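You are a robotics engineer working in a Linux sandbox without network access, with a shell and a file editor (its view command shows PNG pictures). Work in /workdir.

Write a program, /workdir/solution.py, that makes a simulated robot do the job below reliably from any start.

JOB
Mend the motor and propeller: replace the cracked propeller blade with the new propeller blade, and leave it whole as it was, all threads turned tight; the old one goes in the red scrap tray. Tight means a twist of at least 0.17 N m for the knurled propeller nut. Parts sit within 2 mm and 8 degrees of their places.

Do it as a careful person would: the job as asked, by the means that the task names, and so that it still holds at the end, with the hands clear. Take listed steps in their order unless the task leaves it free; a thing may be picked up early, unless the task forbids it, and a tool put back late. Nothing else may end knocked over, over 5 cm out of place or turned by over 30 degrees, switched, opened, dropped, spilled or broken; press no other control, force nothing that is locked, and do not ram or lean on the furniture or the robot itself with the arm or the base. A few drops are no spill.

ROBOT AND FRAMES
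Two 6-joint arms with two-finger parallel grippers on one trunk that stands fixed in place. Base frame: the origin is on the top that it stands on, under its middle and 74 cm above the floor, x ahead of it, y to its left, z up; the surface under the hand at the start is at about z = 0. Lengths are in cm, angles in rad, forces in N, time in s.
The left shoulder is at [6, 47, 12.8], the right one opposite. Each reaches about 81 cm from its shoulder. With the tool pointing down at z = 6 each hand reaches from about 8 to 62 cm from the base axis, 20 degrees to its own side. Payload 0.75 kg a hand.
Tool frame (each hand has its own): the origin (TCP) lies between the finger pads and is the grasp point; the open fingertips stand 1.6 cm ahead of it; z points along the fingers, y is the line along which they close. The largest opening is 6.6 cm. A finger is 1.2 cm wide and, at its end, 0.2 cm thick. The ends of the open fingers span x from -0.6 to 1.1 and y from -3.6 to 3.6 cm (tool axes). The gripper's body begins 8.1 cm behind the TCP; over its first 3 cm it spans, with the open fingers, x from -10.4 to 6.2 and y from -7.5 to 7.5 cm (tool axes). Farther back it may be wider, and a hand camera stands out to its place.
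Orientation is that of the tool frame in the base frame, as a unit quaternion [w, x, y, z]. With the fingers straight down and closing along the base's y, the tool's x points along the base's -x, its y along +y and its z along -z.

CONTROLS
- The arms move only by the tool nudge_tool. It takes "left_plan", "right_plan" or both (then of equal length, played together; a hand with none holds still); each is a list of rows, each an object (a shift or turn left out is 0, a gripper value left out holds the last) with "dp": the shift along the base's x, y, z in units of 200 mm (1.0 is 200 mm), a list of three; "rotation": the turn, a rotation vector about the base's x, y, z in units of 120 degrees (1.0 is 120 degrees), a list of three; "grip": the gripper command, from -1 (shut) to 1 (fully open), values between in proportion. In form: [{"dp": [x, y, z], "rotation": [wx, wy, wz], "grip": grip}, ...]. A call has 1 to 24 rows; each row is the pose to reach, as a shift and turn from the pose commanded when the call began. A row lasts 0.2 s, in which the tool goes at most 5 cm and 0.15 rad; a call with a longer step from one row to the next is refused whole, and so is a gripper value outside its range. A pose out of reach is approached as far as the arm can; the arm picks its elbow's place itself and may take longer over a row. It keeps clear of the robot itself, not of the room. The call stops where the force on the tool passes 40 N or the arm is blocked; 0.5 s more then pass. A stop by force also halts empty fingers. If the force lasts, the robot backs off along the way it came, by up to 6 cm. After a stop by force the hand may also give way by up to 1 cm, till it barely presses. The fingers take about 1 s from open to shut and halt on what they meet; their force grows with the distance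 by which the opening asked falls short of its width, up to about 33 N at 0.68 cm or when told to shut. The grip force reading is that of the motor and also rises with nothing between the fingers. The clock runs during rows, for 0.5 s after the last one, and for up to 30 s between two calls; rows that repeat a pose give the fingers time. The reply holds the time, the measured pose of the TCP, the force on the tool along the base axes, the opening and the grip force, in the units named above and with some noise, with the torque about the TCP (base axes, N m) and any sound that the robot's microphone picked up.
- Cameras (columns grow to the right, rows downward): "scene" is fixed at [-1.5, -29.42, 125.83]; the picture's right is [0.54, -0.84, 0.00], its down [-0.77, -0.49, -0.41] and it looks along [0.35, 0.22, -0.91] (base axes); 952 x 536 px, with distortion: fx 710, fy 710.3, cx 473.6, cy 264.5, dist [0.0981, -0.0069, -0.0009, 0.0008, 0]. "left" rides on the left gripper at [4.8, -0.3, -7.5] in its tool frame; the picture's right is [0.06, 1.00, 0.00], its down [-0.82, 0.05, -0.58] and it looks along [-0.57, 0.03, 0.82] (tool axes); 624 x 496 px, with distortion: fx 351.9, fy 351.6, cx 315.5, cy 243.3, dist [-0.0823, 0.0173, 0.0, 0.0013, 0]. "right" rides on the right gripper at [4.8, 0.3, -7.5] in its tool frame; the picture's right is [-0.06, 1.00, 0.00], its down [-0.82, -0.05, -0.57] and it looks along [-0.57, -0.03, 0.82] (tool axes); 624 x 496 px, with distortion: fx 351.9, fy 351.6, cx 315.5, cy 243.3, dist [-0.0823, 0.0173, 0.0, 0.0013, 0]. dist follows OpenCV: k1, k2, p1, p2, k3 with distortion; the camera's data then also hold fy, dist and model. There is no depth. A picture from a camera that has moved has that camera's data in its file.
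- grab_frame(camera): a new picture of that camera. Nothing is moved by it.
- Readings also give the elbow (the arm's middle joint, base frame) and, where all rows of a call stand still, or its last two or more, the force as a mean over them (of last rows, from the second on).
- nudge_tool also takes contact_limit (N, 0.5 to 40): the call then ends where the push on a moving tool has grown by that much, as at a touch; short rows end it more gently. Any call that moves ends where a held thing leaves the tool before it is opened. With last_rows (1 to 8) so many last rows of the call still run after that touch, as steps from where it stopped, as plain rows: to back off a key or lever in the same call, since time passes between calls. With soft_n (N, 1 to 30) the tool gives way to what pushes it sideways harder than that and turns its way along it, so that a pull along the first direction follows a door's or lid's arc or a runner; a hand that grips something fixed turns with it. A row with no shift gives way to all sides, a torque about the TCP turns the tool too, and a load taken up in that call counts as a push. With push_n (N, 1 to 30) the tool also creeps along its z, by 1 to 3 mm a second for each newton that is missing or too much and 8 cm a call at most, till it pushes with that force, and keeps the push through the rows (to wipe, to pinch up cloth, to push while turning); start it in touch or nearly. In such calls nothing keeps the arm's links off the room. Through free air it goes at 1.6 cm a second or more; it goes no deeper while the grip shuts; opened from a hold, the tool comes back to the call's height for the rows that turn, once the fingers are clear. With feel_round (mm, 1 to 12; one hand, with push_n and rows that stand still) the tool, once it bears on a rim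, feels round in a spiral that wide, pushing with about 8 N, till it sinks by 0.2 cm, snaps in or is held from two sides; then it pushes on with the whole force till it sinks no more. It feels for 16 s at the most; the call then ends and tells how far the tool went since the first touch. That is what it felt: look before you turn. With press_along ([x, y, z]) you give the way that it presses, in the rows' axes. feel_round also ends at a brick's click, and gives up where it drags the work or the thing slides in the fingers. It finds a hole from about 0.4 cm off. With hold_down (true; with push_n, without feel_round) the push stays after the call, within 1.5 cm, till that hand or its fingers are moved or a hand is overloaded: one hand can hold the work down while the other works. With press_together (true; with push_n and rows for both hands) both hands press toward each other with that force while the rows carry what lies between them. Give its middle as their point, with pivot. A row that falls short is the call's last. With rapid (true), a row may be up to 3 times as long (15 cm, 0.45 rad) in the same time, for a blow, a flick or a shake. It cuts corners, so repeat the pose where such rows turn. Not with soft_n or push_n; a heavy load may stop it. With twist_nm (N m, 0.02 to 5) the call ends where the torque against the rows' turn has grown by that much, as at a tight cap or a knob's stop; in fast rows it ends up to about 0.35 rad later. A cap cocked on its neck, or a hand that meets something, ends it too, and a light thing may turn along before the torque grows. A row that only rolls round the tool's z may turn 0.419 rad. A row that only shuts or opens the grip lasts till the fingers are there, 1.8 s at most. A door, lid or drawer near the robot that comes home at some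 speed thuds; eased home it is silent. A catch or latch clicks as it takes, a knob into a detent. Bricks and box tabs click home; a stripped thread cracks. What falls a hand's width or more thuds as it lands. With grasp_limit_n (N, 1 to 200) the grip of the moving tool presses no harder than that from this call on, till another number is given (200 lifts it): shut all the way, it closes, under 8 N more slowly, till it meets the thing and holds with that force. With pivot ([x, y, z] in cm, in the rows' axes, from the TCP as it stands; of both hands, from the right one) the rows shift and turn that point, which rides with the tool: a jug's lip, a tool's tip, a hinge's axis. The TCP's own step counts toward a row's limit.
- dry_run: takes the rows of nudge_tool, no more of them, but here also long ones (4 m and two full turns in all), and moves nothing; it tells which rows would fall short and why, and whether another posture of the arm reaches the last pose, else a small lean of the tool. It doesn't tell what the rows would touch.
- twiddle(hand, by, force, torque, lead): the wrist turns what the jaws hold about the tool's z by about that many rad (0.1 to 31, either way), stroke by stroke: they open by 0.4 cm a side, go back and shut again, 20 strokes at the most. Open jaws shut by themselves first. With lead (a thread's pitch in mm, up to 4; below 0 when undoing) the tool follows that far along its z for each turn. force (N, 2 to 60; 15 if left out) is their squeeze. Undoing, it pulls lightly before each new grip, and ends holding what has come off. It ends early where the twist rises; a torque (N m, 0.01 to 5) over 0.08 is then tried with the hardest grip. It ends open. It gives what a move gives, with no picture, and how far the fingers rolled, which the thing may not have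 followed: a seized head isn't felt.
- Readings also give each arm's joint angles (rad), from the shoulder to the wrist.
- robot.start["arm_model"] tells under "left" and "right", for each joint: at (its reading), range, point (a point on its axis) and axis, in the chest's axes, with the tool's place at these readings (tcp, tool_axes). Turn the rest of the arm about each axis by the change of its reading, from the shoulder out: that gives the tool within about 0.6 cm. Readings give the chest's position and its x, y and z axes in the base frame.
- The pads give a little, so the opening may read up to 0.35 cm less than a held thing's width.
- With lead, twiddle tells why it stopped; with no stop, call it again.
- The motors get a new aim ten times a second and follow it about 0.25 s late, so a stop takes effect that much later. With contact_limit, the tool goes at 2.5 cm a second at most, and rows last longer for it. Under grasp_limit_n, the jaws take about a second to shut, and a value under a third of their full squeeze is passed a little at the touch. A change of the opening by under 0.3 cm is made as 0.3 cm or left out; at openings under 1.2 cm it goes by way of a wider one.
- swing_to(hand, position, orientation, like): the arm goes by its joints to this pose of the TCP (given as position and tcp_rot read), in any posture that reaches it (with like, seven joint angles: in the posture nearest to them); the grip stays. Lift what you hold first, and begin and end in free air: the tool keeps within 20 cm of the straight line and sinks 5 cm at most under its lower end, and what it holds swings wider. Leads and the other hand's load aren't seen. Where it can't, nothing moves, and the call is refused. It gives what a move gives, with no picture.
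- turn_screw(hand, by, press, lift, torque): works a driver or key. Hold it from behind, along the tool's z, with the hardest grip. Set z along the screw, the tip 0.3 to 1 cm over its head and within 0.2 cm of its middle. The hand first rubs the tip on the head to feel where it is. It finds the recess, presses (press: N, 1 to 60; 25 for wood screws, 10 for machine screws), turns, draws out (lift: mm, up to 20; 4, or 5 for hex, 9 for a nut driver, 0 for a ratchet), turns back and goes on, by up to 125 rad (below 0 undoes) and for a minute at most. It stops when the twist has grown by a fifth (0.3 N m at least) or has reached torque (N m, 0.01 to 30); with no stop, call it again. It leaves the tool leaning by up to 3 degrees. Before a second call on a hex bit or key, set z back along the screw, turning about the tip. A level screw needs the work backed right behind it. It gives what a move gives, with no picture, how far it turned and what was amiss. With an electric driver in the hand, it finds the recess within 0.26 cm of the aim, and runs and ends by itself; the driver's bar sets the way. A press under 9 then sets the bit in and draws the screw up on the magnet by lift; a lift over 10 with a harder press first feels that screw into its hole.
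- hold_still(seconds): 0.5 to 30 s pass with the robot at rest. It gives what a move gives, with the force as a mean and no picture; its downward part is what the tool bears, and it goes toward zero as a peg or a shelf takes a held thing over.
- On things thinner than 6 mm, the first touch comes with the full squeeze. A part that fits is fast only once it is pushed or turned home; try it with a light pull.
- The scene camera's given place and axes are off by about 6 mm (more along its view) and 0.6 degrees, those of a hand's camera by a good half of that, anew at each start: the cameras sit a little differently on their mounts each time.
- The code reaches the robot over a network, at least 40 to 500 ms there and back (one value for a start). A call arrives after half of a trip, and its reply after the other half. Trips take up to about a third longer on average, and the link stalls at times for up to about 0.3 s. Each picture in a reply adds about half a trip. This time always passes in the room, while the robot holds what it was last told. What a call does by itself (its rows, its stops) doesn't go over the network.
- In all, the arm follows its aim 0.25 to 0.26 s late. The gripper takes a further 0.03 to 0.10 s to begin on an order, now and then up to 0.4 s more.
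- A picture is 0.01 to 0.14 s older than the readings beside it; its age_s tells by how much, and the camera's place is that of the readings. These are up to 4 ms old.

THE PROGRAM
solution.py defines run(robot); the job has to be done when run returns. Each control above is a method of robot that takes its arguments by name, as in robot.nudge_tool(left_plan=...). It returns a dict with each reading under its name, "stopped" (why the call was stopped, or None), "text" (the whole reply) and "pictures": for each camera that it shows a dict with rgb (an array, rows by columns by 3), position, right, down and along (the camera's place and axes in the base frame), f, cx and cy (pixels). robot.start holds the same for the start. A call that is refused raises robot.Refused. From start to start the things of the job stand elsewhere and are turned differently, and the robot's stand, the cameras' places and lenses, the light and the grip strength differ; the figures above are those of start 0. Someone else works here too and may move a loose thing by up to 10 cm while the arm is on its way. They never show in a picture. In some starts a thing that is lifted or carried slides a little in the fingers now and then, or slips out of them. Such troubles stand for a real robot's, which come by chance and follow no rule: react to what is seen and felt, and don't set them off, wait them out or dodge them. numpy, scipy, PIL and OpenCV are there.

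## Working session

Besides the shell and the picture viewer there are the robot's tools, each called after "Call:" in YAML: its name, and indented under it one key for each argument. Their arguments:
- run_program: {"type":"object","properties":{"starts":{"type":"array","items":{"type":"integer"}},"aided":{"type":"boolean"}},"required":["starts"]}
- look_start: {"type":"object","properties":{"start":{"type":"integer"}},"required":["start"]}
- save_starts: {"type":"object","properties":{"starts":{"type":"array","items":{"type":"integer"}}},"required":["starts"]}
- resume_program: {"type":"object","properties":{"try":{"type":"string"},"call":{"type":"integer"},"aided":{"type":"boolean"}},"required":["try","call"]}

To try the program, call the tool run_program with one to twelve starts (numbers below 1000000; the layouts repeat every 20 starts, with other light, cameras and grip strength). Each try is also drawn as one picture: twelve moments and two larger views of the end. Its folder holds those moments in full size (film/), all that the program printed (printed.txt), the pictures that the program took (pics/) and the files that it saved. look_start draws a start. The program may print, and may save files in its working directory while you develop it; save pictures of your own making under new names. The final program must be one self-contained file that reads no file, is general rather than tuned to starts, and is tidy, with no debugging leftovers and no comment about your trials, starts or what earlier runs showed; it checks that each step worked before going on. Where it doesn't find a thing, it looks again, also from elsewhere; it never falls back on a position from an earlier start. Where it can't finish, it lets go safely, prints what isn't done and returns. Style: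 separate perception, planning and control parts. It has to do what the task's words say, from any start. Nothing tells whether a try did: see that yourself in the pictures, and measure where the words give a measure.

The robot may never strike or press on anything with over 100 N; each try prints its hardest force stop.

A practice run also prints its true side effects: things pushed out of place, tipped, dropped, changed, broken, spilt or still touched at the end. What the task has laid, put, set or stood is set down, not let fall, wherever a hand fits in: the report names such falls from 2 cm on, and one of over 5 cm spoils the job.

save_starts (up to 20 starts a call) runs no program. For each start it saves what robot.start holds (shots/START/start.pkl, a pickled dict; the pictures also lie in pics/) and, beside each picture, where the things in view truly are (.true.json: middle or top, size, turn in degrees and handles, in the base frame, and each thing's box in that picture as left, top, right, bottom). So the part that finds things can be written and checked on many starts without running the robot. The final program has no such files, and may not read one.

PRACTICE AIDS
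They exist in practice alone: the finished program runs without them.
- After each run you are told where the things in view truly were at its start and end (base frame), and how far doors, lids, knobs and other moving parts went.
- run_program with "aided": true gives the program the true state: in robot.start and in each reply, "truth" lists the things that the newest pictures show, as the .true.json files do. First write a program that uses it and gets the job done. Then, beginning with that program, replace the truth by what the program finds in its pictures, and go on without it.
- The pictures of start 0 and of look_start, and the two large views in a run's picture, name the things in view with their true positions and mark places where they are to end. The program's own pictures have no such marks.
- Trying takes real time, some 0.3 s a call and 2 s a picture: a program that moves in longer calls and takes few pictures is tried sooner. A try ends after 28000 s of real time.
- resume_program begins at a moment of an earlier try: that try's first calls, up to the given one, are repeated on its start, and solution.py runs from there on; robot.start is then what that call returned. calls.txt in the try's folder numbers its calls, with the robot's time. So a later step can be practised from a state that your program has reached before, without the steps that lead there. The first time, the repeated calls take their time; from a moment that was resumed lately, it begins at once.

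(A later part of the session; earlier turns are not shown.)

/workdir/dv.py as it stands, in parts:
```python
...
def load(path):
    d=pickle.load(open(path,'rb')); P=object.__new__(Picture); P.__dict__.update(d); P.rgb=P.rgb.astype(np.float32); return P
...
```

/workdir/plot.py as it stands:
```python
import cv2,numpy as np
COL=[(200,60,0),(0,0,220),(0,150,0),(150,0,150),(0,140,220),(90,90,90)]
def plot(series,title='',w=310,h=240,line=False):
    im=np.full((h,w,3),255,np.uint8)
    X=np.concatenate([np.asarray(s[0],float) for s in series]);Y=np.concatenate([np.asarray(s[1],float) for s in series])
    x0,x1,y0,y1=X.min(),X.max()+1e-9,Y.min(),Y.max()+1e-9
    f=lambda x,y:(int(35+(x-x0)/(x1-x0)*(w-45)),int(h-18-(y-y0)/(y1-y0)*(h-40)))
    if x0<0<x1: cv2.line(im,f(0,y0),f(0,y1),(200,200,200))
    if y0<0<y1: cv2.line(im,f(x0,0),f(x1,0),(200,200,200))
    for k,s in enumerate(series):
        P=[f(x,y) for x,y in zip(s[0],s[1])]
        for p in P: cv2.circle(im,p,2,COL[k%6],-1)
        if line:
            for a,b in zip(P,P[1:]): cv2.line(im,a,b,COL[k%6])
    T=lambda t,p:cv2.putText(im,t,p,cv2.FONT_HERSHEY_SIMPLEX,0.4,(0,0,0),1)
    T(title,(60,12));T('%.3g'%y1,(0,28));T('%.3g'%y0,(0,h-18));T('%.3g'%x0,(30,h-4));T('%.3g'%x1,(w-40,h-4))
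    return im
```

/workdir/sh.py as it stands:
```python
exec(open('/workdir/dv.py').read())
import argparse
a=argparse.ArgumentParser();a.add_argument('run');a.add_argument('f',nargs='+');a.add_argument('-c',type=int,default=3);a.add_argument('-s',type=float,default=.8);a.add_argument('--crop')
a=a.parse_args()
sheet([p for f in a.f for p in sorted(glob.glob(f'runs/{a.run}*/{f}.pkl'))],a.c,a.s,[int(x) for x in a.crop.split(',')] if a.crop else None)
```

View /workdir/tmp/m.png

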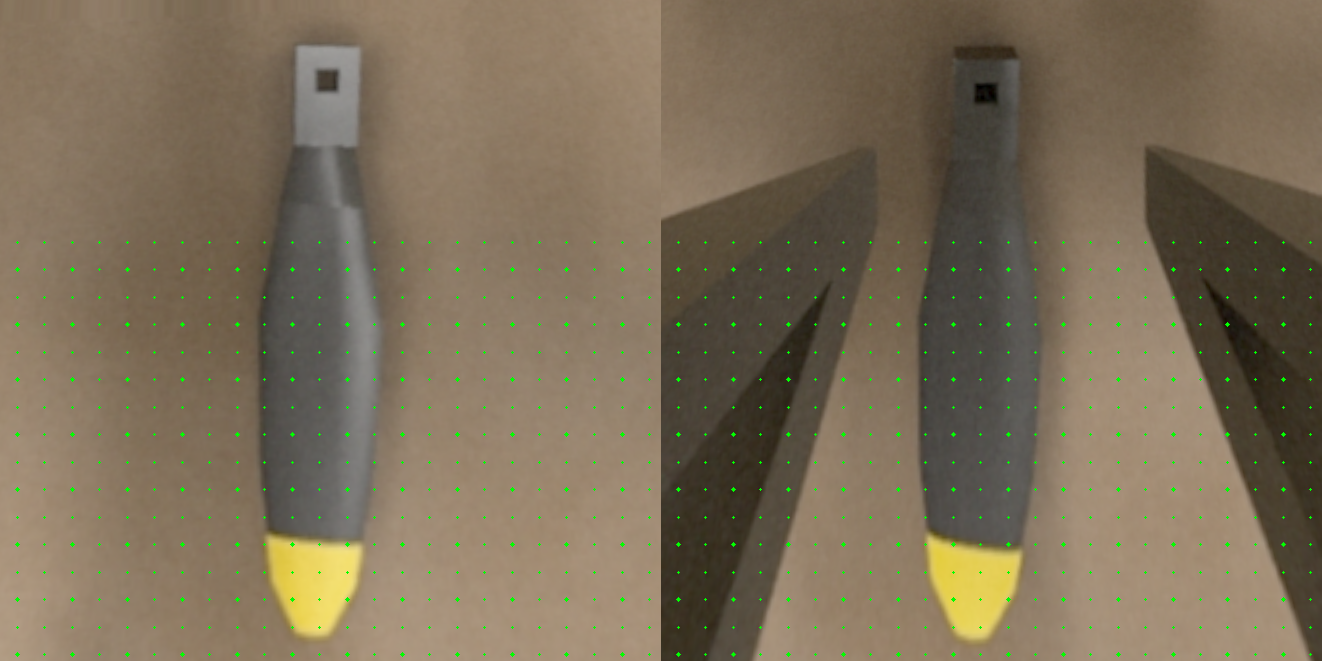

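```bash
cd /workdir; ls; wc -l src/* dev/* body.py dv.py sh.py; cat src/a_base.py src/a_dims.py src/b1_pic.py
```

```text
an1.py
an10.py
an11.py
an12.py
an2.py
an3.py
an4.py
an5.py
an6.py
an7.py
an8.py
an9.py
body.py
dev
dev.py
dev1.py
dev2.py
dv.py
ex.py
fing.py
kin0.py
lib0.py
mk.sh
mont.py
pics
plot.py
runs
sh.py
shots
solution.py
src
start0
tmp
vis0.py
vis1.py
   67 src/a_base.py
   17 src/a_dims.py
  180 src/b1_pic.py
   53 src/b2_rig.py
  211 src/c_arm.py
   43 src/e_job.py
   50 dev/harness.py
   21 body.py
   39 dv.py
    5 sh.py
  686 total
"""Replaces the cracked blade of a model propeller.

The right hand takes the propeller apart and builds it up again; the left hand
holds the motor bell against pulling and twisting and fetches the new blade.
All places are found with the hand cameras and are given in the rig frame: its
origin lies on the table under the motor's axis, its axes run along the board.
Lengths are in cm, angles in rad, forces in N.
"""
from collections import namedtuple

import cv2
import numpy as np
from scipy.spatial.transform import Rotation

# ---------------------------------------------------------------------------
# Geometry
# ---------------------------------------------------------------------------
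DEG = np.pi / 180
UP = np.array([0.0, 0.0, 1.0])


def turn(vector):
    return Rotation.from_rotvec(vector).as_matrix()


def turn_of(matrix):
    return Rotation.from_matrix(matrix).as_rotvec()


def yawed(angle):
    return turn([0, 0, angle])


def heading(angle):
    return np.array([np.cos(angle), np.sin(angle), 0.0])


def bearing(vector):
    return np.arctan2(vector[1], vector[0])


def wrapped(angle):
    return (angle + np.pi) % (2 * np.pi) - np.pi


def unit(vector):
    return vector / (np.linalg.norm(vector, axis=-1, keepdims=True) + 1e-12)


def at_height(place, z):
    return np.array([place[0], place[1], z])


def ramp(value, zero, one):
    """0 at `zero`, 1 at `one`, level beyond."""
    return np.clip((value - zero) / (one - zero), 0, 1)


def tool_facing(yaw, dip=90 * DEG):
    """Tool axes with the fingers pointing `dip` below the bearing `yaw`."""
    return yawed(yaw) @ turn([0, dip - np.pi / 2, 0]) @ np.diag([-1.0, 1.0, -1.0])


class Unfinished(Exception):
    """A step of the job could not be done."""


# ---------------------------------------------------------------------------
# Dimensions
# ---------------------------------------------------------------------------
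FINGER = np.array([[-1.574, 0.403, -2.5], [-0.101, -0.017, 1.472], [0.875, 0.032, 1.602], [1.551, 1.775, -2.0]])
PINCH = np.array([0.33, 0.0, 1.55])     # the middle between the fingertips, in the tool frame
BOARD_TOP = 1.2

# A turned part: its foot's height on the motor, its (radius, height) profile, and the fingertips' height on it.
Part = namedtuple('Part', 'name seat profile bite')
SPINNER = Part('spinner', 10.85, ((2.47, 0), (2.47, 0.8), (2.4, 1.6), (2.22, 2.4), (1.95, 3.1), (1.63, 3.7),
                                  (1.26, 4.2), (0.88, 4.6), (0.55, 4.85), (0.05, 5.0)), 0.5)
NUT = Part('nut', 12.0, ((1.23, 0), (1.23, 1.1)), 0.15)
WASHER = Part('washer', 11.4, ((0.9, 0), (0.9, 0.6)), 0.1)
BACK_PLATE = Part('back plate', 10.5, ((2.5, 0), (2.5, 0.4)), -0.1)
HUB_PLATE = Part('hub plate', 9.8, ((2.2, 0), (2.2, 0.7)), 0.25)


# ---------------------------------------------------------------------------
# Perception: pictures, colours and edges
# ---------------------------------------------------------------------------
class Picture:
    """A picture with its lens and the camera's axes R and place p."""

    def __init__(self, shot):
        self.rgb = shot['rgb'].astype(np.float32)
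        self.focal = np.array([shot['f'], shot.get('fy', shot['f'])])
        self.centre = np.array([shot['cx'], shot['cy']])
        self.dist = np.array(shot.get('dist', np.zeros(5)), float)
        self.R = Rotation.from_matrix(np.array([shot['right'], shot['down'], shot['along']]).T).as_matrix()
        self.p = np.array(shot['position'], float)
        smooth = cv2.GaussianBlur(self.rgb, (0, 0), 0.8) + 2
        red, blue = np.log(smooth[..., 0] / smooth[..., 1]), np.log(smooth[..., 2] / smooth[..., 1])
        brown = (abs(red - 0.265) < 0.185) & (abs(blue + 0.275) < 0.175) & (abs(smooth.max(2) - 112) < 53)
        self.brown = np.median(smooth[brown], 0) if brown.sum() > 500 else np.array([120.0, 96.0, 72.0])

    def tone(self, colours):
        """Redness, blueness and lightness, all as log ratios to the board's brown."""
        ratio = np.log((colours + 2) / self.brown)
        return np.array([ratio[..., 0] - ratio[..., 1], ratio[..., 2] - ratio[..., 1], ratio[..., 1]])

    def pixels(self, seen):
        """Pixels of points that are given in the camera's axes."""
        depth = np.maximum(seen[..., 2], 1e-3)
        x, y = seen[..., 0] / depth, seen[..., 1] / depth
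        k1, k2, p1, p2, k3 = self.dist
        r2 = np.minimum(x * x + y * y, 2.0)
        gain = 1 + r2 * (k1 + r2 * (k2 + r2 * k3))
        return np.stack([x * gain + 2 * p1 * x * y + p2 * (r2 + 2 * x * x),
                         y * gain + 2 * p2 * x * y + p1 * (r2 + 2 * y * y)], -1) * self.focal + self.centre

    def project(self, points):
        return self.pixels((points - self.p) @ self.R)

    def shows(self, pixels, margin=2):
        return np.all((pixels > margin) & (pixels < np.array(self.rgb.shape[1::-1]) - 1 - margin), -1)

    def colours(self, pixels):
        pixels = pixels.astype(np.float32)
        return cv2.remap(self.rgb, pixels[..., 0], pixels[..., 1], cv2.INTER_LINEAR, borderMode=cv2.BORDER_REPLICATE)

    def plan_view(self, middle, half, cell):
        """A level square round `middle` as the picture shows it: its points, their tones and which are in view."""
        steps = np.arange(-half, half + cell / 2, cell)
        points = middle + np.stack(np.meshgrid(steps, steps, [0.0]), -1)[:, :, 0]
        pixels = self.project(points)
        return points, self.tone(self.colours(pixels)), self.shows(pixels)

    def seek(self, pixels, normals, reach, test):
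        """Along each outward normal, the distance to the edge that `test` likes best, and how much it does."""
        steps = np.arange(-np.ceil(reach) - 4, np.ceil(reach) + 5)
        line = pixels[:, None] + normals[:, None] * steps[:, None]
        beside = normals[:, None, ::-1] * [1, -1]
        profile = sum(self.colours(line + k * beside) for k in (-1, 0, 1)) / 3
        sums, at = np.cumsum(np.pad(profile, ((0, 0), (1, 0), (0, 0))), 1), np.arange(4, len(steps) - 4)
        inner, outer = (sums[:, at] - sums[:, at - 3]) / 3, (sums[:, at + 4] - sums[:, at + 1]) / 3
        liking = test(self.tone(inner), self.tone(outer)) * self.shows(line[:, at], 4)
        contrast = np.linalg.norm(np.log((inner + 10) / (outer + 10)), axis=2)
        best = np.argmax(liking * contrast ** 0.5 * (1 - 0.3 * (steps[at] / (reach + 1)) ** 2), 1)
        offset = steps[at][best]
        for _ in range(2):
            near = self.colours(pixels[:, None] + normals[:, None] * (offset[:, None] + np.arange(-3.5, 3.6, 0.5))[..., None])
            inner, outer = near[:, :3].mean(1), near[:, -3:].mean(1)
            share = ((near[:, 3:-3].mean(1) - outer) * (inner - outer)).sum(1) / (((inner - outer) ** 2).sum(1) + 1e-3)
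            offset = offset + np.clip((share - 0.5) * 4.5, -1.5, 1.5)
        return offset, liking[np.arange(len(pixels)), best]


def is_board(tone):
    return ramp(np.hypot(tone[0], tone[1]), 0.22, 0.14) * ramp(tone[2], 0.6, 0.45) * ramp(tone[2], -0.9, -0.65)


def is_blue(tone):
    return ramp(tone[1] - tone[0], 0.5, 0.75)


def is_orange(tone):
    return ramp(tone[0], 0.35, 0.55) * ramp(tone[1], 0.1, -0.05)


def is_red(tone):
    return ramp(tone[0], 0.5, 0.8) * ramp(tone[1], -0.05, 0.1)


def is_yellow(tone):
    return ramp(tone[1], -0.35, -0.55) * ramp(tone[0], 0.25, 0.1) * ramp(tone[2], 0.0, 0.25)


def edge_of(colour):
    return lambda inner, outer: colour(inner) * (1 - colour(outer))


def any_edge(inner, outer):
    return ramp(np.linalg.norm(inner - outer, axis=0), 0.04, 0.2)


def board_edge(inner, outer):
    return is_board(inner) * ramp(outer[2] - inner[2], 0.15, 0.28) * ramp(np.hypot(*(outer - inner)[:2]), 0.2, 0.13)


def stand_edge(inner, outer):
    return is_blue(inner) * is_board(outer)


def finger_edge(inner, outer):
    return ramp(inner[2], -0.35, -0.6) * ramp(outer[2] - inner[2], 0.25, 0.5)


def along(corners, spacing, spare=0.0):
    """Points and directions along a line of corners that runs anticlockwise as the camera sees it."""
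    corners = np.asarray(corners, float)
    sides = np.diff(corners, axis=0)
    ends = np.r_[0, np.cumsum(np.linalg.norm(sides, axis=1))]
    at = np.arange(spacing / 2, ends[-1], spacing)
    side = np.searchsorted(ends, at, 'right') - 1
    keep = (at - ends[side] >= spare) & (ends[side + 1] - at >= spare)
    return (corners[side] + unit(sides)[side] * (at - ends[side])[:, None])[keep], unit(sides)[side][keep]


def oblong(length, width, z, x=0.0):
    return np.array([[x + i * length / 2, j * width / 2, z] for i, j in ((-1, -1), (1, -1), (1, 1), (-1, 1), (-1, -1))])


def circle(radius, z, count=48):
    angles = np.linspace(0, 2 * np.pi, count + 1)
    return np.c_[radius * np.cos(angles), radius * np.sin(angles), np.full(count + 1, z)]


def silhouette(profile, eye, spacing):
    """The outline of a convex turned body, given as (radius, z) pairs, as it looks from `eye`."""
    cloud = np.vstack([circle(radius, z, 72)[:-1] for radius, z in profile])
    ahead = unit(cloud.mean(0) - eye)
    right = unit(np.cross(ahead, [0.6, 0.8, 0.01]) if abs(ahead[2]) > 0.7 else np.cross(ahead, UP))
    flat = (cloud - eye) @ np.array([right, np.cross(right, ahead)]).T / ((cloud - eye) @ ahead)[:, None]
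    hull = cv2.convexHull(flat.astype(np.float32), returnPoints=False)[:, 0]
    return along(cloud[np.r_[hull, hull[0]]], spacing)


def fit_outline(picture, outline, camera, unknowns, reaches):
    """Lays a model's outline on the picture's edges.

    camera(x) is the camera's place and axes in the model's frame, with x in standard deviations from what is
    expected; outline(eye) lists the edges as (points, directions, test).
    Returns x, its covariance and, for each edge, the share of its points in view that agree with the picture.
    """
    x, spread = np.zeros(unknowns), np.eye(unknowns)
    for reach in reaches:
        eye, axes = camera(x)
        found, counts = [], []
        for index, (points, directions, test) in enumerate(outline(eye)):
            seen = (points - eye) @ axes
            pixels = picture.pixels(seen)
            normals = unit(picture.pixels(seen + 1e-3 * directions @ axes) - pixels)[:, ::-1] * [-1, 1]
            use = (seen[:, 2] > 2) & picture.shows(pixels, 4 - reach / 2)
            counts.append(use.sum())
            if use.any():
                offset, liking = picture.seek(pixels[use], normals[use], reach, test)
                edge = pixels[use] + normals[use] * offset[:, None]
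                found.append(np.c_[points[use], edge, normals[use], np.full(len(edge), index)][liking > 0.3])
        found = np.vstack(found + [np.zeros((0, 8))])
        if len(found) < 8:
            return np.zeros(unknowns), np.eye(unknowns), np.zeros(len(counts))

        def misfit(x):
            eye, axes = camera(x)
            return ((picture.pixels((found[:, :3] - eye) @ axes) - found[:, 3:5]) * found[:, 5:7]).sum(1)

        scale = reach / 6
        for _ in range(5):
            error = misfit(x)
            slope = np.array([misfit(x + 1e-3 * step) - error for step in np.eye(unknowns)]).T / 1e-3
            weight = 1 / (1 + (error / scale) ** 2) / (2 * scale) ** 2
            spread = np.linalg.inv(slope.T @ (weight[:, None] * slope) + np.eye(unknowns))
            x = x - spread @ (slope.T @ (weight * error) + x)
    agreeing = np.bincount(found[abs(misfit(x)) < 1.0, 7].astype(int), minlength=len(counts))
    return x, spread, agreeing / np.maximum(counts, 1)
```

```bash
cd /workdir; cat src/b2_rig.py src/c_arm.py src/e_job.py
```

```text
# ---------------------------------------------------------------------------
# Perception: the hand cameras and the rig
# ---------------------------------------------------------------------------
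def given_mount(side):
    """The hand camera's place and axes in the tool frame as the robot gives them."""
    sign = 1 if side == 'left' else -1
    ahead = unit(np.array([-0.574, 0.035 * sign, 0.818]))
    right = unit(np.cross(np.cross(ahead, [0.06 * sign, 0.998, 0.0]), ahead))
    return np.array([4.8, -0.3 * sign, -7.5]), np.array([right, np.cross(ahead, right), ahead]).T


def find_mount(picture, side, width):
    """The camera's true seat on the hand, from the outline of the open fingers."""
    edges = []
    for sign in (1, -1):
        points, directions = along(FINGER * [1, sign, 1] + [0, sign * width / 2, 0], 0.15, 0.2)
        use = points[:, 2] > np.where(points[:, 0] > 0.5, -0.9, -2.1)
        edges.append((points[use], -sign * directions[use], finger_edge))
    place, axes = given_mount(side)
    camera = lambda x: (place + 0.3 * x[:3], turn(0.25 * DEG * x[3:]) @ axes)
    x, _, agreeing = fit_outline(picture, lambda eye: edges, camera, 6, (35, 20, 8, 4, 3))
    return camera(x) if agreeing.min() > 0.5 else None


def rig_outline(eye):
    points, directions = along(oblong(9.72, 11.72, 3.17), 0.2, 0.5)
    far = ((eye - points) * np.cross(directions, UP)).sum(1) < -0.3
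    return [(*along(oblong(33.92, 56.0, BOARD_TOP, 4.0), 0.7, 0.5), board_edge), (points[far], directions[far], stand_edge)]


def fresh_rig_outline(eye):
    """The rig before any work, with the spinner in its place."""
    points, directions = silhouette(SPINNER.profile, eye - SPINNER.seat * UP, 0.3)
    return rig_outline(eye) + [(points + SPINNER.seat * UP, directions, edge_of(is_orange))]


def ring_mean(values, inner, outer, cell):
    """For each cell of a plan view, the mean of the values in a ring round it."""
    steps = np.arange(-int(outer / cell), int(outer / cell) + 1) * cell
    radius = np.hypot(*np.meshgrid(steps, steps))
    ring = ((radius >= inner) & (radius <= outer)).astype(np.float32)
    return cv2.filter2D(values.astype(np.float32), -1, ring / ring.sum(), borderType=cv2.BORDER_CONSTANT)


def find_rig(picture, middle, half):
    """Roughly where the motor's axis is: an orange spinner above a blue stand."""
    points, tone, shown = picture.plan_view(at_height(middle, 12.5), half, 0.25)
    orange = ring_mean(is_orange(tone) * shown, 0, 2.6, 0.25)
    _, tone, shown = picture.plan_view(at_height(middle, 3.2), half, 0.25)
    score = orange * ramp(ring_mean(is_blue(tone) * shown, 3.0, 5.5, 0.25), 0.0, 0.25)
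    return at_height(points.reshape(-1, 3)[score.argmax()], 0) if score.max() > 0.3 else None


# ---------------------------------------------------------------------------
# Control
# ---------------------------------------------------------------------------
class Chain:
    """Kinematics of one arm in the base frame."""
    JOINTS = [0, 1, 3, 4, 5, 6]

    def __init__(self, start, side):
        model, chest = start['arm_model'][side], np.array(start['chest position'])
        self.home = np.array(model['at'])[self.JOINTS]
        self.range = np.array(model['range'])[self.JOINTS]
        self.points = np.array(model['point'])[self.JOINTS] + chest
        self.axes = unit(np.array(model['axis'])[self.JOINTS])
        self.tcp = np.array(model['tcp']) + chest
        self.tool = Rotation.from_matrix(np.array(model['tool_axes']).T).as_matrix()

    def forward(self, q):
        """The TCP's place and axes, and the Jacobian."""
        axes, points, R, t = [], [], np.eye(3), np.zeros(3)
        for axis, point, own in zip(self.axes, self.points, turn(self.axes * (q - self.home)[:, None])):
            axes.append(R @ axis)
            points.append(R @ point + t)
            t, R = t + R @ (point - own @ point), R @ own
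        p = R @ self.tcp + t
        return p, R @ self.tool, np.vstack([np.cross(axes, p - np.array(points)).T, np.transpose(axes)])

    def solve(self, p, R, q, shoulder_fixed=False):
        """Joint angles near q for a pose; with a fixed shoulder the place counts before the axes."""
        q, weight = np.array(q, float), np.repeat([1.0, 1.0 if shoulder_fixed else 20.0], 3)
        for _ in range(30):
            now, axes, J = self.forward(q)
            J = J * weight[:, None]
            if shoulder_fixed:
                J[:, 1] = 0
            error = np.r_[p - now, turn_of(R @ axes.T)] * weight
            step = np.linalg.solve(J.T @ J + 0.02 * np.eye(6), J.T @ error)
            q += step * min(1.0, 0.25 / (np.abs(step).max() + 1e-12))
            if np.abs(step).max() < 2e-5:
                break
        return q


class Arm:
    """One arm, moved in the rig frame with its joints' friction and offsets made good."""
    DEAD_BAND = np.array([0.002, 0.02, 0.0, 0.002, 0.0, 0.002])

    def __init__(self, robot, side):
        self.robot, self.side = robot, side
        self.chain = Chain(robot.start, side)
        self.errors = np.zeros(9)       # joint offsets, then the rig's x, y and yaw in the base frame
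        self.trim = np.zeros(6)         # how far each joint's command has to lead
        self.way = np.zeros(6)          # the way each joint was last sent
        self.take(robot.start)
        self.aim = self.chain.forward(self.q)[:2]
        self.goal = self.q.copy()

    def take(self, reply):
        read = lambda name: reply[f'{self.side}_{name}']
        w, x, y, z = read('tcp_rot')
        self.q = self.chain.solve(np.array(read('position')), Rotation.from_quat([x, y, z, w]).as_matrix(),
                                  np.array(read('joint angles'))[Chain.JOINTS])
        self.width, self.squeeze = read('gripper_width'), read('grasp_force')
        self.force, self.moment = np.array(read('ft_force')), np.array(read('moment'))
        self.reply = reply

    def pose_at(self, q, errors=None):
        errors = self.errors if errors is None else errors
        p, R, _ = self.chain.forward(q + errors[:6])
        back = yawed(-errors[8])
        return back @ (p - at_height(errors[6:8], 0)), back @ R

    def joints_for(self, p, R, near, shoulder_fixed=False):
        rig, offsets = yawed(self.errors[8]), self.errors[:6]
        return self.chain.solve(rig @ p + at_height(self.errors[6:8], 0), rig @ R, near + offsets, shoulder_fixed) - offsets

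    @property
    def p(self):
        return self.pose_at(self.q)[0]

    @property
    def R(self):
        return self.pose_at(self.q)[1]

    def lead(self, q):
        """Command minus joint angles at rest: sag, dead band and trim."""
        reach = np.linalg.norm((self.chain.forward(q)[0] - self.chain.points[0])[:2])
        return self.trim + self.way * self.DEAD_BAND + np.array([0, -0.00047, -0.0001, 0, 0, 0]) * reach

    def anchor(self):
        """Gives the arm an absolute command, from which the later shifts are counted."""
        self.way[:] = 0
        p, R, _ = self.chain.forward(self.q + self.lead(self.q))
        x, y, z, w = Rotation.from_matrix(R).as_quat()
        self.take(self.robot.swing_to(hand=self.side, position=p.tolist(), orientation=[w, x, y, z]))
        self.aim, self.goal = (p, R), self.q.copy()

    def play(self, poses, width=None, **options):
        """Sends commanded poses, given in the base frame, as rows."""
        for first in range(0, len(poses), 24):
            part = poses[first:first + 24]
            rows = [{'dp': ((p - self.aim[0]) / 20).tolist(),
                     'rotation': (turn_of(R @ self.aim[1].T) / (120 * DEG)).tolist()} for p, R in part]
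            if width is not None:
                for row in rows:
                    row['grip'] = float(np.clip(width / 3.3 - 1, -1, 1))
            self.take(self.robot.nudge_tool(**{f'{self.side}_plan': rows}, **options))
            self.aim = part[-1]
            if self.reply['stopped']:
                self.way[:] = 0
                self.aim, self.goal = self.chain.forward(self.q + self.lead(self.q))[:2], self.q.copy()
                return False
        return True

    def follow(self, path, shoulder_fixed=False, learn=True, rest=0, **options):
        """Leads the joints through a list of angles."""
        poses, last, previous = [], self.q, self.aim
        for q in path:
            moving = np.abs(q - last) > 0.001
            self.way = np.where(moving, np.sign(q - last), self.way)
            last = np.where(moving, q, last)
            if shoulder_fixed:
                self.way[1] = 0
            p, R, _ = self.chain.forward(q + self.lead(q))
            shift, spin = p - previous[0], turn_of(R @ previous[1].T)
            count = int(max(np.linalg.norm(shift) / 4.8, np.linalg.norm(spin) / 0.145)) + 1
            poses += [(previous[0] + shift * k / count, turn(spin * k / count) @ previous[1]) for k in range(1, count + 1)]
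            previous = p, R
        self.goal = path[-1]
        done = self.play(poses + poses[-1:] * rest, **options)
        if done and learn:
            self.trim = np.clip(self.trim + 0.35 * np.clip(self.goal - self.q, -0.02, 0.02), -0.04, 0.04)
        return done

    def move(self, p, R=None, step=3.0, **options):
        """A straight move; a short one leaves the shoulder where it sticks if the tool stays true enough."""
        start, axes = self.pose_at(self.q)
        R = self.pose_at(self.goal)[1] if R is None else R
        shift, spin = p - start, turn_of(R @ axes.T)
        lean = turn_of(self.pose_at(self.joints_for(p, R, self.q, True))[1] @ R.T)
        fixed = np.linalg.norm(shift) < 4 and np.linalg.norm(lean) < 0.8 * DEG
        count, path = int(max(np.linalg.norm(shift) / step, np.linalg.norm(spin) / 0.12)) + 1, [self.q]
        for k in np.arange(1, count + 1) / count:
            path.append(self.joints_for(start + shift * k, turn(spin * k) @ axes, path[-1], fixed))
        return self.follow(path[1:], fixed, **options)

    def swing(self, p, R, **options):
        """A move by the joints, which is safe where the wrist passes through straight."""
        goal = self.joints_for(p, R, self.q)
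        goal[5] = wrapped(goal[5])
        count = int(np.abs(goal - self.q).max() / 0.1) + 1
        return self.follow([self.q + (goal - self.q) * k / count for k in range(1, count + 1)], **options)

    def settle(self, p, R, across=0.1, upright=0.1, tries=10, **options):
        """Moves to a pose and corrects until the readings agree with it."""
        for left in range(tries, -1, -1):
            error = p - self.p
            if (np.linalg.norm(error[:2]) < across and abs(error[2]) < upright
                    and np.linalg.norm(turn_of(R @ self.R.T)) < 1.5 * DEG):
                return True
            if not left or not self.move(p, R, rest=1, **{'step': 1.5, **options}):
                return False

    def sink(self, p, R, give=0.5, step=0.5):
        """Lowers the aim stepwise to p, or until the tool stays `give` above it; returns the tool's height."""
        level = self.p[2]
        while level > p[2] and self.p[2] - level < give:
            level = max(level - step, p[2])
            if not self.move(at_height(p, level), R, learn=False, rest=1):
                break
        return self.p[2]

    def roll(self, angle, **options):
        """Turns the last joint alone."""
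        p, R = self.aim
        count = int(abs(angle) / 0.4) + 1
        poses = [(p, R @ yawed(angle * k / count)) for k in range(1, count + 1)]
        self.goal = self.goal + np.r_[np.zeros(5), angle]
        half = count // 2 if abs(angle) > 3 else 0
        return (not half or self.play(poses[:half], **options)) and self.play(poses[half:], **options)

    def grip(self, width, **options):
        self.play([self.aim], width, **options)


class Hand(Arm):
    """An arm that learns from its camera where it truly is."""
    DRIFT = np.diag(np.r_[[0.004] * 6, 0.03, 0.03, 0.001] ** 2)

    def __init__(self, robot, side):
        super().__init__(robot, side)
        self.mount = given_mount(side)
        self.spread = np.diag(np.r_[[0.04] * 6, 1.5, 1.5, 0.06] ** 2)

    def camera_at(self, errors=None):
        p, R = self.pose_at(self.q, errors)
        return p + R @ self.mount[0], R @ self.mount[1]

    def snap(self):
        picture = Picture(self.robot.grab_frame(camera=self.side)['pictures'][self.side])
        picture.p, picture.R = self.camera_at()
        return picture

    def look(self, outline=rig_outline, reaches=(12, 6, 3, 3)):
        """A new picture; the rig's edges in it correct the hand's pose."""
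        picture, root = self.snap(), np.linalg.cholesky(self.spread + self.DRIFT)
        x, spread, picture.agreeing = fit_outline(picture, outline, lambda x: self.camera_at(self.errors + root @ x), 9, reaches)
        self.errors, self.spread = self.errors + root @ x, root @ spread @ root.T
        picture.p, picture.R = self.camera_at()
        return picture


# ---------------------------------------------------------------------------
# The job
# ---------------------------------------------------------------------------
def pinching(point, R):
    """The TCP's place when the middle between the fingertips is at `point`."""
    return point - R @ PINCH


class Job:
    def __init__(self, robot):
        self.robot = robot
        self.left, self.right = Hand(robot, 'left'), Hand(robot, 'right')
        self.axis = np.zeros(3)

    def get_bearings(self):
        for hand in (self.left, self.right):
            hand.anchor()
            picture = hand.snap()
            hand.mount = find_mount(picture, hand.side, hand.width)
            picture.p, picture.R = hand.camera_at()
            hand.errors[6:8] = find_rig(picture, [35, 0], 35)[:2]
            hand.look(fresh_rig_outline, (50, 35, 20, 12, 6, 3, 3))

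    def hold_bell(self):
        hand, side = self.left, 120 * DEG
        pose = lambda out, z, dip: (out * heading(side) + z * UP, tool_facing(side - np.pi, dip * DEG))
        hand.move(*pose(8, 20, 80))
        hand.look(fresh_rig_outline, (25, 12, 6, 3, 3))
        hand.swing(*pose(8, 16, 55), width=5.8)
        keep(hand.look(fresh_rig_outline, (20, 12, 6, 3, 3)), 'l0', hand)
        hand.swing(*pose(7.5, 8.5, 14))
        keep(hand.look(fresh_rig_outline), 'l1', hand)
        hand.settle(*pose(4.5, 6.6, 12), across=0.2, upright=0.2)
        keep(hand.look(fresh_rig_outline), 'l2', hand)
        show(hand,'pre')
        hand.settle(*pose(4.0, 6.6, 12), across=0.1, upright=0.15)
        print(hand.settle(*pose(1.15, 6.55, 12), across=0.1, upright=0.15))
        keep(hand.look(fresh_rig_outline), 'l3', hand)
        show(hand,'at')
        hand.grip(0)
        show(hand,'grip')
```

```bash
cd /workdir; cat dev/harness.py body.py mk.sh dv.py sh.py
```

```text
import pickle,base64,sys
np.set_printoptions(suppress=True,linewidth=220,precision=2)
class Proxy:
    def __init__(s,robot,n=0): s._r=robot; s.n=n; s.start=robot.start; s.Refused=robot.Refused; s.last=robot.start; s.truth=robot.start.get('truth'); s.t=0
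    def __getattr__(s,k):
        f=getattr(s._r,k)
        def g(**kw):
            s.n+=1; r=f(**kw)
            if r.get('truth'): s.truth=r['truth']
            if 't' in r: s.last=r; s.t=r['t']
            if r.get('stopped'): print('  STOP',s.n,r['stopped'])
            ex=[l for l in r['text'].split('\n') if not l.startswith(('left','right','chest','t:','truth','taken')) and l.strip()]
            if ex and not r.get('stopped'): print('  TEXT',s.n,'|'.join(ex)[:300])
            return r
        return g
    def __reduce__(s): return (type(None),())
def show(h,tag=''):
    print(f'{tag} #{h.robot.n} t{h.robot.t:.0f} {h.side[0]} p',h.p,'tilt',np.degrees(h.R[:2,2]).round(1),'F',h.force,'M',h.moment,'w',h.width,h.squeeze)
def truth(job,*keys):
    T=job.robot.truth or []; ax=getattr(job,'true_axis',np.zeros(3))
    for t in T:
        if 'centre' in t and any(k in t['name'] for k in keys): print('   T',t['name'][-22:],np.array(t['centre'])-ax,t.get('yaw'),t.get('tilt'),t.get('foot_top_z'))
def keep(pic,name,h=None):
    d={k:v for k,v in pic.__dict__.items() if k!='rgb'}; d['rgb']=pic.rgb.astype(np.uint8)
    if h is not None: d.update(tool=h.pose_at(h.q),width=h.width,truth=h.robot.truth,n=h.robot.n)
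    pickle.dump(d,open(name+'.pkl','wb'))
def _pack(o):
    if isinstance(o,(Hand,Chain,Job)): return ('obj',type(o).__name__,{k:_pack(v) for k,v in o.__dict__.items() if k not in('robot','reply')})
    if isinstance(o,Part): return ('part',o.name)
    if type(o) is dict: return ('dict',[(_pack(k),_pack(v)) for k,v in o.items()])
    return ('raw',o)
def _unpack(d,robot):
    if d[0]=='raw': return d[1]
    if d[0]=='part': return [p for p in globals().values() if isinstance(p,Part) and p.name==d[1]][0]
    if d[0]=='dict': return {_unpack(k,robot):_unpack(v,robot) for k,v in d[1]}
    o=object.__new__(globals()[d[1]]); o.__dict__.update({k:_unpack(v,robot) for k,v in d[2].items()}); o.robot=robot; o.reply=robot.start; return o
def checkpoint(job,name):
    job.right.play([job.right.aim])
    pickle.dump((job.robot.n,_pack(job)),open('cp_'+name+'.pkl','wb')); print('CP',name,job.robot.n)
def begin(robot):
    if 'STATE' in globals():
        n,d=pickle.loads(base64.b64decode(STATE)); return _unpack(d,Proxy(robot,n))
    job=Job(Proxy(robot))
    for t in robot.start.get('truth') or []:
        if t['name']=='motor stand': job.true_axis=np.r_[t['centre'][:2],0]
    return job
def tru(job,name,k=0):
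    T=job.robot.truth; st=[t for t in T if t['name']=='motor stand'][0]
    t=[t for t in T if t['name']==name and 'centre' in t][k]
    return np.array(t['centre'])-np.r_[st['centre'][:2],0],t['yaw']*DEG,t['tilt'],t['foot_top_z']
def run(robot):
    job=begin(robot); L,R=job.left,job.right
    B=tool_facing(np.pi,96*DEG)
    R.move(pinching(np.array([-3,-0.2,14.5]),B),B); keep(R.look(),'c3',R)
    T=tool_facing(90*DEG,96*DEG); c=np.array([12.5,-19-3.3,0])
    R.move(pinching(np.array([-6,-10,15]),B),B); R.swing(pinching(at_height(c,14),T),T); keep(R.look(),'c4',R)
    R.settle(pinching(at_height(c,3.5),T),T,across=0.2,upright=0.3); keep(R.look(),'c5',R)
    R.sink(pinching(at_height(c,0),T),T,give=0.4,step=0.4); show(R,'sunk'); R.grip(3.2)
    R.move(pinching(at_height(c,10),T),T); keep(R.look(),'c6',R); truth(job,'cracked','tray')
    R.move(pinching(at_height(c,15),T),T,width=6.6); B=tool_facing(np.pi)
    R.swing(pinching(np.array([-3,0,14.5]),B),B); keep(R.look(),'s0',R)
    R.settle(pinching(np.array([-3,0,11]),B),B); keep(R.look(),'s1',R); truth(job,'hub','blade')
    R.move(pinching(np.array([-3,0,15]),B),B)
    V=tool_facing(20*DEG); R.swing(pinching(np.array([-1,0,14.5]),V),V);  keep(R.look(),'s2',R)
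    R.move(pinching(np.array([-4,-1.5,9.5]),V),V);  keep(R.look(),'s3',R)
    R.move(pinching(np.array([-4,-1.5,15]),V),V); R.move(np.array([-8,-22,20]),V)
    # left fetches
    N=tool_facing(-90*DEG); root=np.array([8.6+0.15,17.9+4.4,0])
    L.move(pinching(at_height(root,12)-[0,3,0],N),N); keep(L.look(reaches=(25,12,6,3,3)),'b0',L)
    L.settle(pinching(at_height(root,5),N),N,across=0.2,upright=0.3,width=3.5); keep(L.look(),'b1',L)
    checkpoint(job,'fetch')
#!/bin/bash
# mk.sh [run_dir checkpoint]
( cat src/[a-z]*.py dev/harness.py; if [ -n "$1" ]; then echo "STATE='$(base64 -w0 runs/$1*/cp_$2.pkl)'"; fi; cat body.py ) > solution.py && python3 -c "import solution"
import sys,glob,pickle,json,os
os.chdir('/workdir')
for _f in sorted(glob.glob('src/[a-z]*.py')): exec(compile(open(_f).read(),_f,'exec'))
from mont import mont
from plot import plot
np.set_printoptions(suppress=True,linewidth=220,precision=2)
def draw(pic,edges,cam=None,im=None,col=(0,255,0),k=1):
    im=cv2.resize(pic.rgb[...,::-1].astype(np.uint8),None,fx=k,fy=k,interpolation=cv2.INTER_CUBIC) if im is None else im
    eye,ax=cam or (pic.p,pic.R)
    for e in edges:
        for u in pic.pixels((e[0]-eye)@ax):
            if np.all(np.abs(u)<5000): cv2.circle(im,tuple(np.round(((u+0.5)*k-0.5)*16).astype(int)),12,col,-1,cv2.LINE_AA,4)
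    return im
def old(path,side):
    pic,rep,mnt,dp,dR=pickle.load(open(path,'rb')); P=Picture(pic); g=given_mount(side)
    Rr=P.R@g[1].T; pr=P.p-Rr@g[0]; Rt=dR@Rr
    P.R=Rt@mnt[0]; P.p=pr+dp+Rt@mnt[1]-[33,-1.5,0]; return P
def free(P,outline=None,reaches=(25,12,6,3,3),s=(0.5,0.03)):
    p0,R0=P.p.copy(),P.R.copy()
    cam=lambda x:(p0+s[0]*x[:3],turn(s[1]*x[3:])@R0)
    x,C,a=fit_outline(P,outline or rig_outline,cam,6,reaches); P.p,P.R=cam(x); return x,C,a
def load(path):
    d=pickle.load(open(path,'rb')); P=object.__new__(Picture); P.__dict__.update(d); P.rgb=P.rgb.astype(np.float32); return P
def sheet(paths,cols=3,scale=1.0,crop=None,out='tmp/m.png'):
    ims=[]
    for f in paths:
        im=load(f).rgb[...,::-1].astype(np.uint8)
        if crop: im=im[crop[1]:crop[3],crop[0]:crop[2]]
        im=cv2.resize(np.ascontiguousarray(im),None,fx=scale,fy=scale,interpolation=cv2.INTER_CUBIC if scale>1 else cv2.INTER_AREA)
        cv2.putText(im,os.path.basename(f)[:-4],(4,14),cv2.FONT_HERSHEY_SIMPLEX,0.5,(0,255,0),1); ims.append(im)
    mont(ims,out,cols)
def planimg(P,mid,half,k=100,gamma=0.7,grid=0.5):
    pts,_,_=P.plan_view(np.array(mid,float),half,1/k); im=P.colours(P.project(pts))[::-1,:,::-1]; im=np.ascontiguousarray((255*(im/255)**gamma).astype(np.uint8))
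    n=im.shape[0]
    for g in np.arange(-20,20,grid):
        for h in np.arange(-20,20,grid):
            x=(g-mid[0]+half)*k;y=n-1-(h-mid[1]+half)*k
            if 0<=x<n and 0<=y<n: cv2.circle(im,(int(round(x)),int(round(y))),2 if g%1==0 and h%1==0 else 1,(0,0,255) if g==0 or h==0 else (0,255,0),-1)
    return im
exec(open('/workdir/dv.py').read())
import argparse
a=argparse.ArgumentParser();a.add_argument('run');a.add_argument('f',nargs='+');a.add_argument('-c',type=int,default=3);a.add_argument('-s',type=float,default=.8);a.add_argument('--crop')
a=a.parse_args()
sheet([p for f in a.f for p in sorted(glob.glob(f'runs/{a.run}*/{f}.pkl'))],a.c,a.s,[int(x) for x in a.crop.split(',')] if a.crop else None)
```

```bash
cd /workdir; python3 sh.py 026 b0 b1 s0 s1 s2 s3 -c 3 -s 0.9; python3 - <<'E'
exec(open('dv.py').read())
P=load(glob.glob('runs/026*/b1.pkl')[0])
for t in P.truth: print({k:v for k,v in t.items() if k not in('box',)})
E
```

```text
{'name': 'black cross mount', 'centre': [33.0, -1.6, 4.8], 'size': [6.2, 6.2, 1.5], 'yaw': -90.0, 'tilt': 0, 'foot_top_z': [4.0, 5.5]}
{'name': 'red motor bell', 'centre': [33.0, -1.7, 8.8], 'size': [4.2, 4.2, 8.3], 'yaw': -92.0, 'tilt': 0, 'foot_top_z': [4.6, 13.0]}
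{'name': 'silver drive collar', 'centre': [33.0, -1.7, 8.2], 'size': [3.8, 3.8, 0.9], 'yaw': -90.0, 'tilt': 0, 'foot_top_z': [7.7, 8.6]}
{'name': 'grey propeller hub', 'centre': [32.9, -1.7, 9.2], 'size': [4.4, 4.4, 1.2], 'yaw': -177.0, 'tilt': 0, 'foot_top_z': [8.6, 9.8]}
{'name': 'propeller blade', 'centre': [41.6, 16.3, 1.5], 'size': [10.8, 2.2, 0.8], 'yaw': -92.0, 'tilt': 5, 'foot_top_z': [0.8, 2.2]}
{'name': 'propeller blade', 'centre': [36.1, -6.9, 9.1], 'size': [10.8, 2.2, 0.8], 'yaw': -59.0, 'tilt': 4, 'foot_top_z': [8.3, 9.9]}
{'name': 'propeller blade', 'centre': [35.8, 3.7, 9.1], 'size': [10.8, 2.2, 0.8], 'yaw': 62.0, 'tilt': 4, 'foot_top_z': [8.3, 9.9]}
{'name': 'blue hub plate', 'centre': [31.1, -17.3, 1.6], 'size': [4.4, 4.4, 0.7], 'yaw': -150.0, 'tilt': 0, 'foot_top_z': [1.2, 1.9]}
{'name': 'white spinner back plate', 'centre': [23.5, -16.3, 1.7], 'size': [5.0, 5.0, 0.9], 'yaw': -152.0, 'tilt': 0, 'foot_top_z': [1.2, 2.1]}
{'name': 'brass washer', 'centre': [34.9, -25.3, 1.5], 'size': [1.8, 1.8, 0.6], 'yaw': -154.0, 'tilt': 0, 'foot_top_z': [1.2, 1.8]}
{'name': 'knurled propeller nut', 'centre': [30.2, -25.5, 1.8], 'size': [2.5, 2.5, 1.1], 'yaw': -79.0, 'tilt': 0, 'foot_top_z': [1.2, 2.3]}
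{'name': 'orange spinner', 'centre': [23.4, -25.6, 3.7], 'size': [5.0, 5.0, 5.0], 'yaw': -150.0, 'tilt': 0, 'foot_top_z': [1.2, 6.2]}
{'name': 'cracked propeller blade', 'centre': [45.3, -20.6, 1.9], 'size': [10.8, 2.2, 0.8], 'yaw': 89.0, 'tilt': 5, 'foot_top_z': [1.2, 2.6]}
{'name': 'red scrap tray', 'top': [45.1, -20.6, 1.6], 'size': [13.6, 7.6], 'yaw': 90.0}
{'name': 'motor building board', 'centre': [37.0, -1.5, 0.6], 'size': [56.0, 34.0, 1.2], 'yaw': -90.0, 'tilt': 0, 'foot_top_z': [0.0, 1.2]}
{'name': 'motor stand', 'centre': [33.0, -1.6, 3.0], 'size': [12.0, 10.0, 3.6], 'yaw': -90.0, 'tilt': 0, 'foot_top_z': [1.2, 4.8]}
```

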